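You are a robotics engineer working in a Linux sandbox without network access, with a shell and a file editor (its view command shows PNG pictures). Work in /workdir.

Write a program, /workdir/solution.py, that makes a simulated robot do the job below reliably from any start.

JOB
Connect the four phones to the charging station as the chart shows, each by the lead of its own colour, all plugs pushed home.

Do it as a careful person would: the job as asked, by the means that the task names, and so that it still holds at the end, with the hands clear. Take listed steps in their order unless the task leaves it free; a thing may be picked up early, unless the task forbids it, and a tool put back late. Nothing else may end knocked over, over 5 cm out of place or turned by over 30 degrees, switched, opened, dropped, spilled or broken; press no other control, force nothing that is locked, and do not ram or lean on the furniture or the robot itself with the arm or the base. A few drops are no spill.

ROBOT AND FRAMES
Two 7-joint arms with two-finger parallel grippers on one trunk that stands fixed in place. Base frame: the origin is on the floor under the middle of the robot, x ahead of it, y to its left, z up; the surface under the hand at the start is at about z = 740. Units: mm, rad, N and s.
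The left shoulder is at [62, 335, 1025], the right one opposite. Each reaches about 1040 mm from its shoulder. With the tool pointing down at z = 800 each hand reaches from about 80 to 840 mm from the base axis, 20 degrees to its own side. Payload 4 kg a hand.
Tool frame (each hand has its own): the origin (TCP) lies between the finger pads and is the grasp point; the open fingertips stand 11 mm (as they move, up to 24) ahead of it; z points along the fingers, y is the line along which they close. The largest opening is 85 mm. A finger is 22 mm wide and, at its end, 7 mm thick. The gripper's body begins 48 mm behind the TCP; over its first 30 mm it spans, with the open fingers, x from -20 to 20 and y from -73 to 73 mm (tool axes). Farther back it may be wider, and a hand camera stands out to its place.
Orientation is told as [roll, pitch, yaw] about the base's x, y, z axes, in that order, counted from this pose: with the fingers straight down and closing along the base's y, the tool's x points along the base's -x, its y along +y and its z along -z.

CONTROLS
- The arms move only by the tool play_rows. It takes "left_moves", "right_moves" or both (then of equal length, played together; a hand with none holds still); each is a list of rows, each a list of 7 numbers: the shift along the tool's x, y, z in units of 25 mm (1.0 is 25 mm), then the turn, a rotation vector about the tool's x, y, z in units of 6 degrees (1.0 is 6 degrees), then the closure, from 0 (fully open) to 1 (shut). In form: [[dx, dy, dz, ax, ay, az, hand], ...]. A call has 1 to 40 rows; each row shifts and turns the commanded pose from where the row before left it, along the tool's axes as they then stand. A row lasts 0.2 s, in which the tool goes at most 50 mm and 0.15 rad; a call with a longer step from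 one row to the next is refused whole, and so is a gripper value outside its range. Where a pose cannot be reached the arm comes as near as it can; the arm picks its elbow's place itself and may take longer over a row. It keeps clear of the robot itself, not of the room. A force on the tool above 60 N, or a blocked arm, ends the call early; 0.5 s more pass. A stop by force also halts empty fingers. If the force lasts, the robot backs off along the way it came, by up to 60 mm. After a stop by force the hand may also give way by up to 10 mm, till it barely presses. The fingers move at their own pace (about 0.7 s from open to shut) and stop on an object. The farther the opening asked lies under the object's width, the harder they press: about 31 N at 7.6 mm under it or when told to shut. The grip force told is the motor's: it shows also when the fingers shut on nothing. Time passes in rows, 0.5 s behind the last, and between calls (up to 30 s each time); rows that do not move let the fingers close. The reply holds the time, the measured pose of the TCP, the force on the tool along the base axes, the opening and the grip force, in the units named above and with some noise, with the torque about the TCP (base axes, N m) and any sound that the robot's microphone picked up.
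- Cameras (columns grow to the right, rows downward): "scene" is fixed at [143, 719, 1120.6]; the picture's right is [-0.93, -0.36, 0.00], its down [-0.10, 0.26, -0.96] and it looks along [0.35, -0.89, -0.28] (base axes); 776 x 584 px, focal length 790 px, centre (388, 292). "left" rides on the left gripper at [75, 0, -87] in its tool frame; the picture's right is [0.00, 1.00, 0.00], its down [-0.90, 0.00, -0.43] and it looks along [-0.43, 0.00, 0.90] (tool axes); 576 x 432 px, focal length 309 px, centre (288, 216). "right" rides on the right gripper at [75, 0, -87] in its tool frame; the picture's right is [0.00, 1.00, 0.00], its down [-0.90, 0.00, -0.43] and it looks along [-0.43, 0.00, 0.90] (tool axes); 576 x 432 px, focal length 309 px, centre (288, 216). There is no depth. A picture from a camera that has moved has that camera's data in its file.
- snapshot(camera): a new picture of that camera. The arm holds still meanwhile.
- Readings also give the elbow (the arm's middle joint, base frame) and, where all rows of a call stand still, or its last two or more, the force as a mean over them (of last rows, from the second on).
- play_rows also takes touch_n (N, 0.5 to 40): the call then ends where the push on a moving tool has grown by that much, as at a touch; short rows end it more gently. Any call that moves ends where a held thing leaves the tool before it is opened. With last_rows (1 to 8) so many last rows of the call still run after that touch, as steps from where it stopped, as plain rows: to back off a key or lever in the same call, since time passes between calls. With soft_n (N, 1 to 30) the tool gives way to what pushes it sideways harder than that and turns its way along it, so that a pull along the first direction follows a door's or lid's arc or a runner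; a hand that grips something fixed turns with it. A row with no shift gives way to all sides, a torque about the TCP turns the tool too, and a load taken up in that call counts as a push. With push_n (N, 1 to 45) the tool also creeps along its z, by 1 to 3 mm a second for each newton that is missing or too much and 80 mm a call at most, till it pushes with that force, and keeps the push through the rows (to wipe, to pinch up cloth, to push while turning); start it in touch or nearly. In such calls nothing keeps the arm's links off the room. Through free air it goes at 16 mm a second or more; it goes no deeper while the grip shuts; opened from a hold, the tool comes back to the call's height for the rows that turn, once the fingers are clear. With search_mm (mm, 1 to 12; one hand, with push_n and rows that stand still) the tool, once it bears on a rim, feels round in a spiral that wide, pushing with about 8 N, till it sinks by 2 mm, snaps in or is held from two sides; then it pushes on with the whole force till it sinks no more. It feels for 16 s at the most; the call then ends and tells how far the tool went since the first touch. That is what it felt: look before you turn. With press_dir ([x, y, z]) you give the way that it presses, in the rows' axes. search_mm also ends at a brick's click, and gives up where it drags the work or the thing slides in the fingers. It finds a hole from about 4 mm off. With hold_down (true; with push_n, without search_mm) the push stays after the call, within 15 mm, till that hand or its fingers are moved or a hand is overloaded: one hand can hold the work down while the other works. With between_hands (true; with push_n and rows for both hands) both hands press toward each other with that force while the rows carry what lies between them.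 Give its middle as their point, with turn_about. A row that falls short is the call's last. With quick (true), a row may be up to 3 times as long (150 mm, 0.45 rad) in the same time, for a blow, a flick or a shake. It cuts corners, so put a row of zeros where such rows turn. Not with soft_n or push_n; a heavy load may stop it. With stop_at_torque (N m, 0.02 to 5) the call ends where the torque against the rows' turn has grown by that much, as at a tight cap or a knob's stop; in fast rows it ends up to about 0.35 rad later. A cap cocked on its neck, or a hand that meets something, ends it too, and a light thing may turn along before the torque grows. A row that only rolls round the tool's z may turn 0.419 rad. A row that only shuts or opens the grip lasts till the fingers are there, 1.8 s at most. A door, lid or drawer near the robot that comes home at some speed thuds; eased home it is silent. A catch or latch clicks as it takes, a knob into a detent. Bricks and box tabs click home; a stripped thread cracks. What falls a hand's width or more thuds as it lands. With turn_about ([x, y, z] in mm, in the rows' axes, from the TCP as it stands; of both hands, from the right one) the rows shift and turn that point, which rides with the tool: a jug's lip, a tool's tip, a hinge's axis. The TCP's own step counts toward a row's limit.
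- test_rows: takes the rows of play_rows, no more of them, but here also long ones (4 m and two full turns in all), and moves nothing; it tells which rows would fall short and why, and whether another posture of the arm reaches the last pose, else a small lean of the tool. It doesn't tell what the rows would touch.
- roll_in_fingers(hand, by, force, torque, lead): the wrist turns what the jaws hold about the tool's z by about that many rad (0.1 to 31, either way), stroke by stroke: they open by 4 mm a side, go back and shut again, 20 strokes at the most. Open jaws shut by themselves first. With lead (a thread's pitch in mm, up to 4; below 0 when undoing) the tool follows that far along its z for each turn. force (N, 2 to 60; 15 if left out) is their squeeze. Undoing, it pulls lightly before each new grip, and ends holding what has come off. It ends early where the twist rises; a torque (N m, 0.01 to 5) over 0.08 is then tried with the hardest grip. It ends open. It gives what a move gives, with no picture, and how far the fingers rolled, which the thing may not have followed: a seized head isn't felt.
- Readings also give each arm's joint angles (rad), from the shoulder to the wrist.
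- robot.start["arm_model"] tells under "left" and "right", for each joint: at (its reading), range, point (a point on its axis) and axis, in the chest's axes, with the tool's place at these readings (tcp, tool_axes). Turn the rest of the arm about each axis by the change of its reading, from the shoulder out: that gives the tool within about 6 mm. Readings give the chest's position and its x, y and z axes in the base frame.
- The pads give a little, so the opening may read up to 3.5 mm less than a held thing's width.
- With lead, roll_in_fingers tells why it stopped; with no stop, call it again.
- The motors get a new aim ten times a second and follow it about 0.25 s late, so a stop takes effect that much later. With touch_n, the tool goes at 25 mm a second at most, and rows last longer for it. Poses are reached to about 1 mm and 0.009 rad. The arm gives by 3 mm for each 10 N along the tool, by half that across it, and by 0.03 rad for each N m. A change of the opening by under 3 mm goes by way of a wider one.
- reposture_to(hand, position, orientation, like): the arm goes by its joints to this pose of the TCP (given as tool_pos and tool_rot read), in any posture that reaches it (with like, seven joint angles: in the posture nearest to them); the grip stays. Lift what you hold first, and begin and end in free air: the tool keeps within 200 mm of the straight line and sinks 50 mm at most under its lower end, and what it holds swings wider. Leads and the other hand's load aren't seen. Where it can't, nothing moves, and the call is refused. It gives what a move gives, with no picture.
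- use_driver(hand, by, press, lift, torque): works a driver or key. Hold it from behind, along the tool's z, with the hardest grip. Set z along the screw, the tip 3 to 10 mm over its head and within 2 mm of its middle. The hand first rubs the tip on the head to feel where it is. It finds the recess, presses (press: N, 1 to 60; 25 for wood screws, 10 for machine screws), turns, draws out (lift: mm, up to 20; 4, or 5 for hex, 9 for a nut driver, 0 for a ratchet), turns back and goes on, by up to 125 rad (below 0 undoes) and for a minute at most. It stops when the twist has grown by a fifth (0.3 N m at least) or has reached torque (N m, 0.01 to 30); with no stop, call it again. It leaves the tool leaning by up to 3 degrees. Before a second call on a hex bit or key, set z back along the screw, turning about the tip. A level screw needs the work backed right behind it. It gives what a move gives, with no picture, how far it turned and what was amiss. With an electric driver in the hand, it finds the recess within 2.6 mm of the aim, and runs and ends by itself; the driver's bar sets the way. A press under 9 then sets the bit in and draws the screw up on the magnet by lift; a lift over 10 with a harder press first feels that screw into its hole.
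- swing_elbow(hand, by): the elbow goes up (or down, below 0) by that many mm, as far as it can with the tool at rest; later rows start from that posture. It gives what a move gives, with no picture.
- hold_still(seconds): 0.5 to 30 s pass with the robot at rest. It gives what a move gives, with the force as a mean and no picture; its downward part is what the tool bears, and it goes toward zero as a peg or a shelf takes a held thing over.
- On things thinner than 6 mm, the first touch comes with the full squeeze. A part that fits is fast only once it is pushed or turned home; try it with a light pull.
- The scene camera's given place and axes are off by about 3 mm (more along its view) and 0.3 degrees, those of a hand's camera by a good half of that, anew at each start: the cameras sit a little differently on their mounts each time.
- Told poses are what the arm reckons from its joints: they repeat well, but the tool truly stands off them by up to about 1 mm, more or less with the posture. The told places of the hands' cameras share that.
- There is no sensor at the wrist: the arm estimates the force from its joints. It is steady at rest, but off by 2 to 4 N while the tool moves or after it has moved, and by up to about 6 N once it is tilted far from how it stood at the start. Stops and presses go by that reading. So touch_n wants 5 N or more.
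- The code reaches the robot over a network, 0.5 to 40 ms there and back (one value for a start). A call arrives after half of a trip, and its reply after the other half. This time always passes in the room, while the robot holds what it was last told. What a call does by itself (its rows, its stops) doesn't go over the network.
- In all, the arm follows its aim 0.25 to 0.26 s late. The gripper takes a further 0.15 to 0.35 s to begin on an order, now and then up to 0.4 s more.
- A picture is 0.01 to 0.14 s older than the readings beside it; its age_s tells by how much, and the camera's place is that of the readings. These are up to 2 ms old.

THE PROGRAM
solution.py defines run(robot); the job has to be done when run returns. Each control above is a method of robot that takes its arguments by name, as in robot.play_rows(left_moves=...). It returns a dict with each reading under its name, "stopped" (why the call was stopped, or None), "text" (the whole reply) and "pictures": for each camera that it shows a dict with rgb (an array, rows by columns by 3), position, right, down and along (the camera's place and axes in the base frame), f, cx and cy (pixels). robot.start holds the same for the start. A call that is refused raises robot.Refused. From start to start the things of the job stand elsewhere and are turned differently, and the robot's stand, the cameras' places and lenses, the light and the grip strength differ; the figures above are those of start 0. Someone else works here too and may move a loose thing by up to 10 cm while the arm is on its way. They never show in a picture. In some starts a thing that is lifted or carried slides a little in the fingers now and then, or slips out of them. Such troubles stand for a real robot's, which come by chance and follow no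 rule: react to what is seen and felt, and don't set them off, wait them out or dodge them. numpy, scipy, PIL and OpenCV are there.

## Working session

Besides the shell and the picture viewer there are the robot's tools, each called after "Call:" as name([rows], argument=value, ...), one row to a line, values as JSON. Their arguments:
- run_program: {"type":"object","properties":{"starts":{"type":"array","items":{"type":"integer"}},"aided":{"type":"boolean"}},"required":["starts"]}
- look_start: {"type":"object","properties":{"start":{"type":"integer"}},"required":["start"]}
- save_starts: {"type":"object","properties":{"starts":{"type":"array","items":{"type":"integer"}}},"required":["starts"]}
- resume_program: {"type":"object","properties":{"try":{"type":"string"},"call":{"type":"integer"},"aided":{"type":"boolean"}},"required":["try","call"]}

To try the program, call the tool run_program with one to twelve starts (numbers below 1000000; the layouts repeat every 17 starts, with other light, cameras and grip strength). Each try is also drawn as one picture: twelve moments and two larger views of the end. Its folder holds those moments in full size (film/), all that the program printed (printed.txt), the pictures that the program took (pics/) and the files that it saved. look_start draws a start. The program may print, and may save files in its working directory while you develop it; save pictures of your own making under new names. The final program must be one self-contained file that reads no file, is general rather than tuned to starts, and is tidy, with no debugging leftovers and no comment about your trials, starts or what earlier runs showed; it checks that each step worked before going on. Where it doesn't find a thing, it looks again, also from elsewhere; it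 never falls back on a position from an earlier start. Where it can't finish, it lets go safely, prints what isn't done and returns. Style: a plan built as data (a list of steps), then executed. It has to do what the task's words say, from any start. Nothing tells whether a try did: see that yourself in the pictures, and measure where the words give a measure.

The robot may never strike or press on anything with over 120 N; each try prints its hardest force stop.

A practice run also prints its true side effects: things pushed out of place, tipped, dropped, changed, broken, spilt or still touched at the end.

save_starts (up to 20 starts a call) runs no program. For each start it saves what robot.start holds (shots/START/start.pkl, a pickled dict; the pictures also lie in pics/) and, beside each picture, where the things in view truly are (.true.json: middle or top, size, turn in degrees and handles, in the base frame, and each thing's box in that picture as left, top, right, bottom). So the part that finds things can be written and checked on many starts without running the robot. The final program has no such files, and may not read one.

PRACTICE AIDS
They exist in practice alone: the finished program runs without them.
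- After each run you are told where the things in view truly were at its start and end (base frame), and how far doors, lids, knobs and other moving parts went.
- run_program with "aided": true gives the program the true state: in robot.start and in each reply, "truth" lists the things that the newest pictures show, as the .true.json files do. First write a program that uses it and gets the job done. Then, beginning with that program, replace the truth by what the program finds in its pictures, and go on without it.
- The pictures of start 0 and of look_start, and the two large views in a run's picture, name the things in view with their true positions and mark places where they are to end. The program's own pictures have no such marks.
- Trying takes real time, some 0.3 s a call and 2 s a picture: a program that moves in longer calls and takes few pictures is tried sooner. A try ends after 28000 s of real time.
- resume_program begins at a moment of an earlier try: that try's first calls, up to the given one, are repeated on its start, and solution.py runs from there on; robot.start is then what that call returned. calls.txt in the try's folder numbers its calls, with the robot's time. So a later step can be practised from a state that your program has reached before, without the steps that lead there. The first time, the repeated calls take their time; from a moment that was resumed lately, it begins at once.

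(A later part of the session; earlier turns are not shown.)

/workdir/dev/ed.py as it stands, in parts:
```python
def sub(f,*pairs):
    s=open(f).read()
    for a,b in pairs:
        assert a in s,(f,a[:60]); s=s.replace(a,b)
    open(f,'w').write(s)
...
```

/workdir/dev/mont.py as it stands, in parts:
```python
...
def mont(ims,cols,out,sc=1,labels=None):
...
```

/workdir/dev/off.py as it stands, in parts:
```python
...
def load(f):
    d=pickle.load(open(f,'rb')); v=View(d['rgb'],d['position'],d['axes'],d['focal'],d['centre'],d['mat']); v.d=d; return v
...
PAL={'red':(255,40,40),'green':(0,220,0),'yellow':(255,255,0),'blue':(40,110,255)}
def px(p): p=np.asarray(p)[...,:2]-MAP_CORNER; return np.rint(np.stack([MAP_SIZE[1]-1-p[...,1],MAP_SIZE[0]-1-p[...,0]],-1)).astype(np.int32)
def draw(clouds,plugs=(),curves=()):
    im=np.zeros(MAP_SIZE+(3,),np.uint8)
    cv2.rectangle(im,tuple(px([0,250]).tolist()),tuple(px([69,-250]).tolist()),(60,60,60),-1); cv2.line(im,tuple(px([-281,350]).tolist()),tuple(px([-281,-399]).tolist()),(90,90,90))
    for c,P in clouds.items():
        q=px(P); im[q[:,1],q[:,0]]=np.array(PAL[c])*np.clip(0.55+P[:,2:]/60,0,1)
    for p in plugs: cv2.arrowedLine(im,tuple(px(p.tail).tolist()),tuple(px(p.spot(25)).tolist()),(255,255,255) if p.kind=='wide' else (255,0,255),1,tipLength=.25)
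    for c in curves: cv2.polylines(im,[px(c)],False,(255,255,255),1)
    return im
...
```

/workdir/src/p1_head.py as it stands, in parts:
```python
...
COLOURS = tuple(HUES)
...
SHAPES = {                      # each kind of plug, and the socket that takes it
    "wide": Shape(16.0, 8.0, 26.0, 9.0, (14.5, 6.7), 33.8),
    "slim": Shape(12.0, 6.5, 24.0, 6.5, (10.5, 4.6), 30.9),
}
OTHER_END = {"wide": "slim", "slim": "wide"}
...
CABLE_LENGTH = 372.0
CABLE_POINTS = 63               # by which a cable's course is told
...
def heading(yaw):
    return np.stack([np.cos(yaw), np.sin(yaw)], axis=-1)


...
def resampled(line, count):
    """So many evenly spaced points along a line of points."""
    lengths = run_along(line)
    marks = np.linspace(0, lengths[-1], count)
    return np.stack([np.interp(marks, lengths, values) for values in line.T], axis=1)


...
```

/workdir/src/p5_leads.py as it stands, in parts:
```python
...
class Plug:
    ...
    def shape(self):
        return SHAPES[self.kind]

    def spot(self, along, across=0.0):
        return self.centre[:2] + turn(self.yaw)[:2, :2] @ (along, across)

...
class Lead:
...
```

```bash
cd /workdir && cat dev/off.py dev/maps.py dev/lg.sh dev/exp.py dev/x3.py dev/ed.py dev/mont.py; ls runs runs/010 runs/010/* | head -80; ls v
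```

```text
import sys,glob,pickle; sys.path.insert(0,'/workdir/dev')
from mont import mont
dbg=print
for _f in sorted(glob.glob('/workdir/src/p*.py')): exec(compile(open(_f).read(),_f,'exec'))
np.set_printoptions(precision=2,suppress=True,linewidth=200)
def toolview(f):
    d=pickle.load(open(f,'rb')); h=list(d['pictures'])[0]; p=d['pictures'][h]
    r=d[h+'_tool_rot']; R=tool_axes(r[2],r[1],r[0]); t=np.array(d[h+'_tool_pos'])
    ax=np.array([p['right'],p['down'],p['along']])
    return View(p['rgb'],R.T@(p['position']-t),ax@R,p['f'],(p['cx'],p['cy'])),d[h+'_width'],R,t,h,d
def load(f):
    d=pickle.load(open(f,'rb')); v=View(d['rgb'],d['position'],d['axes'],d['focal'],d['centre'],d['mat']); v.d=d; return v
def vs(run,*ns): return [load(glob.glob(f'/workdir/runs/{run}/v{n:03d}_*.pkl')[0]) for n in ns]
PAL={'red':(255,40,40),'green':(0,220,0),'yellow':(255,255,0),'blue':(40,110,255)}
def px(p): p=np.asarray(p)[...,:2]-MAP_CORNER; return np.rint(np.stack([MAP_SIZE[1]-1-p[...,1],MAP_SIZE[0]-1-p[...,0]],-1)).astype(np.int32)
def draw(clouds,plugs=(),curves=()):
    im=np.zeros(MAP_SIZE+(3,),np.uint8)
    cv2.rectangle(im,tuple(px([0,250]).tolist()),tuple(px([69,-250]).tolist()),(60,60,60),-1); cv2.line(im,tuple(px([-281,350]).tolist()),tuple(px([-281,-399]).tolist()),(90,90,90))
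    for c,P in clouds.items():
        q=px(P); im[q[:,1],q[:,0]]=np.array(PAL[c])*np.clip(0.55+P[:,2:]/60,0,1)
    for p in plugs: cv2.arrowedLine(im,tuple(px(p.tail).tolist()),tuple(px(p.spot(25)).tolist()),(255,255,255) if p.kind=='wide' else (255,0,255),1,tipLength=.25)
    for c in curves: cv2.polylines(im,[px(c)],False,(255,255,255),1)
    return im
SOCK={}
for c,p,v in (('red',32,208),('green',-32,128),('yellow',64,-128),('blue',-64,-208)): SOCK[c,'wide']=np.array([0,p,33.8]); SOCK[c,'slim']=np.array([.6,v,30.9])
def short(plan): return ' '.join(s.action[:3]+'-'+s.kind[0]+s.colour[0]+('' if s.spot is None else '@%d'%s.spot[1]) for s in plan)
def layout_of(V,plugged=()):
    C=colour_clouds(V); L={}
    for c in COLOURS:
        l=find_lead(V,C[c],c,[seated(c,k,SOCK[c,k]) for k in SHAPES if is_seen(V,seated(c,k,SOCK[c,k]))])
        if l: L[c]=l
    return C,Layout(L,find_covers(V,C,L))
class FArm:
    stretch=Arm.stretch
    def __init__(s,sign,origin): s.sign,s.origin,s.frame=sign,np.array(origin,float),np.eye(3)
def planner_at(origin): return Planner(SOCK,[FArm(1,origin),FArm(-1,origin)],Counter())
def mapviews(run,m): return [load(f) for f in sorted(glob.glob(f'/workdir/runs/{run}/v*map_leads.pkl'))[6*m-6:6*m]]
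import sys,glob,re; sys.path.insert(0,'/workdir/dev')
from mont import *
run=sys.argv[1]; a=int(sys.argv[2]) if len(sys.argv)>2 else 1; b=int(sys.argv[3]) if len(sys.argv)>3 else 99
fs=sorted(glob.glob(f'/workdir/runs/{run}/map*.png'))[a-1:b]
lab={};n=0
for l in open(f'/workdir/runs/{run}/log.txt'):
    if l.startswith('MAP'): n=int(l.split()[1]); lab[n]=str(n)
    if l.startswith('PLAN'): lab[n]+=' '+''.join(re.findall(r"'([^']*)'",l)[:1])
    if l.startswith('TROUBLE') and n: lab[n]+=' !'+l[8:45].strip()
mont([load(f)[75:450,60:790] for f in fs],4,'/workdir/v/a.png',0.52,[lab[int(f[-6:-4])] for f in fs])
#!/bin/sh
grep -vE "^    go|LOOK|^TRUE|^MAP|home\?|^socket|^   cost" /workdir/runs/$1/log.txt | sed -E "s/([0-9]\.[0-9])[0-9]+/\1/g; s/^PLAN \['([^']*)'.*/PLAN \1/; s/[',]//g; s/ +/ /g" | awk '/^PLAN/{printf "\n%d ",++n} {printf "%s |",$0}' | sed -E 's/fit \[[^]]*\]/fit/; s/PLAN //; s/press short/P/g; s/height/h/; s/width/w/; s/socket/so/g; s/slide/sl/g'| cut -c1-${2:-200}; echo

import glob as _g
def restore(robot,run):
    job=Job(robot)
    for a in job.arms:
        d=_pk.load(open(sorted(_g.glob(f'/workdir/runs/{run}/v*_{a.side[0]}_map_leads.pkl'))[0],'rb'))
        a.origin,a.frame,a.mat=d['origin'],d['frame'],d['mat']; a.aim=np.zeros(6); a.aim=a.pose
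        v=_look0(a,True); T=tool_axes(*d['pose'][3:])
        a.camera_shift=(d['position']-d['pose'][:3])@T-v.position
        a.camera_turn=(np.linalg.inv(v.axes)@(d['axes']@T)).T
    for c,p,y in (('red',32,208),('green',-32,128),('yellow',64,-128),('blue',-64,-208)):
        job.sockets[c,'wide']=np.array([0,p,33.8]); job.sockets[c,'slim']=np.array([.6,y,30.9])
    return job
_S=[0]
def scene(robot):
    _S[0]+=1; cv2.imwrite('s%02d.png'%_S[0],robot.snapshot(camera='scene')['pictures']['scene']['rgb'][...,::-1])
def run(robot):
    job=restore(robot,'011_start13'); L,R=job.arms
    R.go(camera_at([-60,-250,130],-1.57,1.3))
    g=Grip(L,Plug('blue','wide',np.array([-60,96,4.]),1.26),1.26)
    g.carry(g.pose_for(Plug('blue','wide',np.array([-60,-40,60.]),0))); R.look(); R.go(pose_of([-150,-400,320])); R.park()
    try: g.insert(job.sockets['blue','wide'])
    except Trouble as t: print(t)
    g.release()
    g=Grip(L,Plug('green','slim',np.array([-17,218,3.2]),-0.55),-0.55)
    B=np.array([-10,305])
    L.go(shifted(L.aim,z=60),fingertips_at([-40,280],200),fingertips_at(B,350),fingertips_at(B,430),step=18.)
    L.go(fingertips_at([-30,170],430),step=12.); robot.hold_still(seconds=2); scene(robot)
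    L.go(fingertips_at([-30,170],385),fingertips_at([-90,170],340),fingertips_at([-110,170],200),step=12.); scene(robot)
    L.go(fingertips_at([-40,128],100),step=12.)
    g.insert(job.sockets['green','slim']); g.release()
    job.plugged={('blue','wide'),('blue','slim'),('green','slim')}
    job.map_leads()
    try: job.plug_in('green','wide')
    except Trouble as t: print(t)
    job.map_leads(); scene(robot)
def sub(f,*pairs):
    s=open(f).read()
    for a,b in pairs:
        assert a in s,(f,a[:60]); s=s.replace(a,b)
    open(f,'w').write(s)
def between(f,a,b,new):
    s=open(f).read(); i=s.index(a); j=s.index(b,i) if b else len(s); open(f,'w').write(s[:i]+new+s[j:])
import sys,pickle,glob,numpy as np,cv2
from PIL import Image
def load(f):
    if f.endswith('.png'): return np.array(Image.open(f).convert('RGB'))
    d=pickle.load(open(f,'rb'))
    if 'pictures' in d: return list(d['pictures'].values())[0]['rgb']
    return d['rgb']
def mont(ims,cols,out,sc=1,labels=None):
    ims=[cv2.resize(i,None,fx=sc,fy=sc,interpolation=cv2.INTER_CUBIC if sc>1 else cv2.INTER_AREA) for i in ims]
    h=max(i.shape[0] for i in ims); w=max(i.shape[1] for i in ims)
    M=np.zeros((h*((len(ims)+cols-1)//cols),w*cols,3),np.uint8)
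    for k,i in enumerate(ims):
        i=i.copy()
        if labels: cv2.putText(i,labels[k],(3,14),0,0.45,(255,0,255),1)
        M[k//cols*h:k//cols*h+i.shape[0],k%cols*w:k%cols*w+i.shape[1]]=i
    Image.fromarray(M).save(out)
if __name__=='__main__':
    out,cols,sc=sys.argv[1],int(sys.argv[2]),float(sys.argv[3])
    fs=sys.argv[4:]
    mont([load(f) for f in fs],cols,out,sc,[f.split('/')[-1][:-4] for f in fs])
runs:
002_start0
003_start0
004_start0
005_start0
006_start0
007_start3
007_start6
007_start9
008_start11
008_start15
008_start3
008_start4
008_start6
008_start7
009_start0
009_start13
009_start3
009_start4
009_start6
009_start9
010_start0
010_start4
010_start6
010_start9
011_start13
011_start3
011_start6
011_start9
012_start9
013_start13
014_start13
015_start13
015_start3
015_start6
a.png
b.png
c.png
m_left0.png
m_left1.png
m_left2.png
m_right0.png
m_right1.png
m_right2.png
m_scene0.png
m_scene1.png
m_scene2.pngls: cannot access 'runs/010': No such file or directory
ls: cannot access 'runs/010/*': No such file or directory
```

```bash
cd /workdir && cat dev/geo.py; ls shots shots/0 shots/0/pics; python3 -c "
import json
d=json.load(open('shots/0/pics/000_left.true.json'))
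print(json.dumps(d)[:2500])"; cat dev/x1.py dev/x2.py; nproc
```

```text
import numpy as np,cv2,pickle,json
from PIL import Image
def pk(f):
    if f.endswith('.png'):
        p={k:(np.array(v) if isinstance(v,list) else v) for k,v in json.load(open(f[:-4]+'.json')).items()}; p['rgb']=np.array(Image.open(f).convert('RGB')); return p
    return list(pickle.load(open(f,'rb'))['pictures'].values())[0]
def proj(p,P):
    d=np.asarray(P,float)-p['position']; z=d@p['along']
    return np.stack([p['cx']+p['f']*(d@p['right'])/z,p['cy']+p['f']*(d@p['down'])/z],-1)-0.5
def ray(p,u,v):
    d=p['along']+p['right']*(u+.5-p['cx'])/p['f']+p['down']*(v+.5-p['cy'])/p['f']; return d/np.linalg.norm(d)
def tri(obs):
    A=np.zeros((3,3));b=np.zeros(3)
    for p,u,v in obs:
        d=ray(p,u,v);M=np.eye(3)-np.outer(d,d);A+=M;b+=M@p['position']
    X=np.linalg.solve(A,b); return X.round(2),[(proj(p,X)-[u,v]).round(1) for p,u,v in obs]
def rect(p,o,eu,ev,w,h,s):
    U,V=np.meshgrid(np.arange(int(w*s))/s,np.arange(int(h*s))/s)
    q=proj(p,np.array(o)+U[...,None]*np.array(eu)+V[...,None]*np.array(ev)).astype(np.float32)
    return cv2.remap(p['rgb'],q[...,0],q[...,1],cv2.INTER_CUBIC)
shots:
0
1
10
11
12
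13
14
15
16
2
3
4
5
6
7
8
9

shots/0:
pics
start.pkl

shots/0/pics:
000_left.json
000_left.png
000_left.true.json
000_right.json
000_right.png
000_right.true.json
000_scene.json
000_scene.png
000_scene.true.json
{"time_s": 0.0, "things": [{"name": "red lead", "centre": [375.0, -122.0, 742.0], "corners": [[319.0, -149.0, 742.0], [451.0, -185.0, 743.0], [467.0, -86.0, 744.0], [338.0, -73.0, 742.0]], "top_z": 744.0, "box": [66, 0, 161, 143]}, {"name": "wide red plug", "centre": [491.0, -90.0, 744.0], "size": [16.0, 8.0, 35.0], "yaw": -99.0, "tilt": 90, "foot_top_z": [740.0, 748.0], "box": [152, 143, 166, 177]}, {"name": "slim red plug", "centre": [473.0, -188.0, 743.0], "size": [12.0, 7.0, 30.0], "yaw": -99.0, "tilt": 90, "foot_top_z": [740.0, 747.0], "box": [73, 130, 87, 161]}, {"name": "green lead", "centre": [466.0, 214.0, 742.0], "corners": [[403.0, 220.0, 742.0], [510.0, 125.0, 743.0], [564.0, 210.0, 744.0], [444.0, 270.0, 742.0]], "top_z": 744.0, "box": [322, 90, 441, 213]}, {"name": "wide green plug", "centre": [584.0, 196.0, 744.0], "size": [16.0, 8.0, 35.0], "yaw": -123.0, "tilt": 90, "foot_top_z": [740.0, 748.0], "box": [362, 212, 382, 238]}, {"name": "slim green plug", "centre": [529.0, 113.0, 743.0], "size": [12.0, 7.0, 30.0], "yaw": -124.0, "tilt": 90, "foot_top_z": [740.0, 747.0], "box": [304, 176, 324, 200]}, {"name": "yellow lead", "centre": [360.0, -202.0, 743.0], "corners": [[309.0, -168.0, 745.0], [315.0, -247.0, 742.0], [452.0, -238.0, 743.0], [434.0, -139.0, 744.0]], "top_z": 745.0, "box": [0, 0, 112, 131]}, {"name": "wide yellow plug", "centre": [459.0, -136.0, 744.0], "size": [16.0, 8.0, 35.0], "yaw": -81.0, "tilt": 90, "foot_top_z": [740.0, 748.0], "box": [107, 117, 129, 153]}, {"name": "slim yellow plug", "centre": [474.0, -235.0, 743.0], "size": [12.0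, 7.0, 30.0], "yaw": -81.0, "tilt": 90, "foot_top_z": [740.0, 747.0], "box": [34, 130, 54, 162]}, {"name": "blue lead", "centre": [409.0, 49.0, 742.0], "corners": [[347.0, 37.0, 742.0], [466.0, -32.0, 743.0], [506.0, 60.0, 744.0], [370.0, 97.0, 742.0]], "top_z": 744.0, "box": [201, 33, 311, 174]}, {"name": "wide blue plug", "centre": [528.0, 50.0, 744.0], "size": [16.0, 8.0, 35.0], "yaw": -114.0, "tilt": 90, "foot_top_z": [740.0, 748.0], "box": [258, 173, 277, 202]}, {"name": "slim blue plug", "centre": [486.0, -41.0, 743.0], "size": [12.0, 7.0, 30.0], "yaw": -114.0, "tilt": 90, "foot_top_z": [740.0, 747.0], "box": [190, 142, 205, 171]}, {"name": "return label", "centre": [568.0, -455.0, 815.0], "size": [80.0, 70.0, 0.0], "yaw": -90.0, "tilt": 0, "foot_top_z": [815.0, 816.0]}, {"name": "green cased phone", "centre": [646.0, 63.0, 771.0], "size": [66.0, 140.0, 13.0], "yaw": -90.0, "tilt": 0, "foo
def run(robot):
    job=restore(robot,'011_start9'); L,R=job.arms
    M=_pk.load(open('/workdir/runs/011_start9/map10.pkl','rb')); course=M['red'][0]
    L.go(camera_at([-170,300,190],-1.0+0*0,-0.0)); 
    L.go(camera_at([-170,280,170],1.57,1.45))
    i=29; spot=course[i]; yaw=bearing(course[i+2]-course[i-2]); print(spot,yaw)
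    down=fingertips_at(spot,0.3,yaw)
    R.travel(shifted(down,z=15),14.); R.go(down,step=4.,pressing=True); R.grip(0.); L.look()
    for dx,dz in ((15,60),(40,110),(50,140),(50,170),(40,200),(20,230),(0,230)):
        R.go(shifted(down,x=dx,z=dz),step=8.); L.look()
    R.go(fingertips_at([-80,-270],230,yaw),step=12.); robot.hold_still(seconds=2); L.look(); scene(robot)
    for u,z in ((-90,175),(-130,140),(-190,80),(-225,5)):
        R.go(fingertips_at([u,-270],z,yaw),step=8.); L.look()
    R.grip(14.); R.park(); L.park()
    job.plugged={(c,k) for c in ('green','yellow','blue') for k in SHAPES}
    job.map_leads()
def run(robot):
    job=restore(robot,'011_start13'); L,R=job.arms
    R.go(camera_at([-170,-330,230],-1.57,1.35))
    g=Grip(L,Plug('blue','wide',np.array([-42,176,4.]),0.1),0.1)
    B=np.array([-70,74])
    L.go(shifted(L.aim,z=60),fingertips_at([-90,110],200),step=18.); R.look()
    L.go(fingertips_at(B,350),step=18.); R.look()
    L.go(fingertips_at(B,470),step=18.); robot.hold_still(seconds=2); R.look()
    L.go(fingertips_at([-50,90],400),step=12.); R.look()
    L.go(fingertips_at([-120,90],340),step=12.); R.look()
    L.go(fingertips_at([-170,120],200),step=12.); R.look()
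    L.go(fingertips_at([-80,170],60),step=12.); R.look()
    L.go(fingertips_at([-60,170],1),step=8.,pressing=True); g.release(); R.look()
    L.park(); R.go(pose_of([-150,-400,320])); R.park()
    job.map_leads()
    job.plug_in('blue','slim')
    job.map_leads()
2
```

```bash
cd /workdir && cat > dev/starts.py <<'EOF'
from off import *
import json
def start_layout(n):
    T={}
    for cam in ('left','right','scene'):
        for t in json.load(open(f'/workdir/shots/{n}/pics/000_{cam}.true.json'))['things']: T[t['name']]=t
    ph=np.array([T[c+' cased phone']['centre'] for c in COLOURS]); origin=np.r_[ph[:,0].mean()-70.6,ph[:,1].mean(),740]
    leads={}
    for c in COLOURS:
        P={}
        for k in SHAPES:
            t=T[f'{k} {c} plug']; yaw=np.radians(t['yaw']+90); ce=np.array(t['centre'])-origin
            ce[:2]-=heading(yaw)*SHAPES[k].metal/2
            P[k]=Plug(c,k,ce,yaw)
        a,b=P['wide'].tail,P['slim'].tail; h=heading(P['wide'].yaw); r=np.linalg.norm(a-b)/2; s=(CABLE_LENGTH-np.pi*r)/2
        m=(a+b)/2-h*s; e=(a-b)/2/r; t=np.linspace(0,np.pi,30)[:,None]
        leads[c]=Lead(P,resampled(np.vstack([a,m+r*(e*np.cos(t)-h*np.sin(t)),b]),CABLE_POINTS))
    return origin,leads,T
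if __name__=='__main__':
    ims=[];lab=[]
    for n in range(17):
        o,L,T=start_layout(n)
        im=draw({})
        for c,l in L.items():
            cv2.polylines(im,[px(l.course)],False,PAL[c],3)
            for p in l.plugs.values(): cv2.line(im,tuple(px(p.tail).tolist()),tuple(px(p.spot(13)).tolist()),PAL[c],int(p.shape.width))
        ims.append(im[60:470,60:790]); lab.append('%d  %d %d'%(n,*o[:2]))
        if n==0:
            for k,t in T.items():
                if 'plug' not in k and 'lead' not in k: print(k,np.array(t['centre'])-o,t.get('size'),t.get('foot_top_z'))
    mont(ims,4,'/workdir/v/a.png',0.5,lab)
EOF
cd dev && python3 starts.py
```

```text
Traceback (most recent call last):
  File "/workdir/dev/starts.py", line 22, in <module>
    o,L,T=start_layout(n)
          ~~~~~~~~~~~~^^^
  File "/workdir/dev/starts.py", line 7, in start_layout
    ph=np.array([T[c+' cased phone']['centre'] for c in COLOURS]); origin=np.r_[ph[:,0].mean()-70.6,ph[:,1].mean(),740]
                 ~^^^^^^^^^^^^^^^^^^
KeyError: 'yellow cased phone'
```

View /workdir/v/a.png

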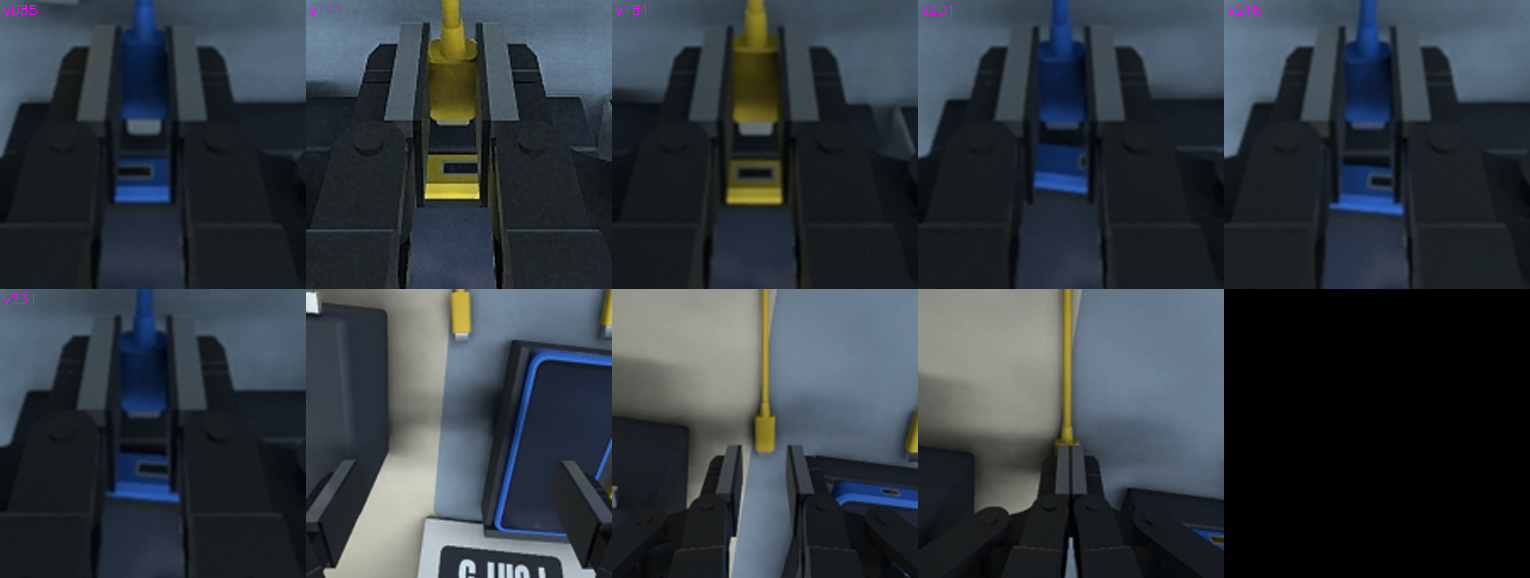

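```bash
cd /workdir/dev && python3 - <<'EOF'
from ed import *
sub('starts.py',("ph=np.array([T[c+' cased phone']['centre'] for c in COLOURS])","ph=np.array([np.array(T[c+' cased phone']['centre'])-[0,SOCK[c,'slim'][1],0] for c in COLOURS if c+' cased phone' in T])"),
("t=T[f'{k} {c} plug'];","t=T.get(f'{k} {c} plug') or other(T,c,k);"),
("def start_layout","""def other(T,c,k):
    t=dict(T[f'{OTHER_END[k]} {c} plug']); y=np.radians(t['yaw']+90); t['centre']=np.array(t['centre'])+np.r_[heading(y+np.pi/2)*(99 if k=='wide' else -99),0]; return t
def start_layout"""))
EOF
python3 starts.py
```

```text
return label [  -7.4 -390.    75. ] [80.0, 70.0, 0.0] [815.0, 816.0]
green cased phone [ 70.6 128.   31. ] [66.0, 140.0, 13.0] [764.0, 777.0]
red cased phone [ 70.6 208.   31. ] [66.0, 140.0, 13.0] [764.0, 777.0]
slim charger [-155.4 -340.     8. ] [56.0, 40.0, 17.0] [740.0, 757.0]
```

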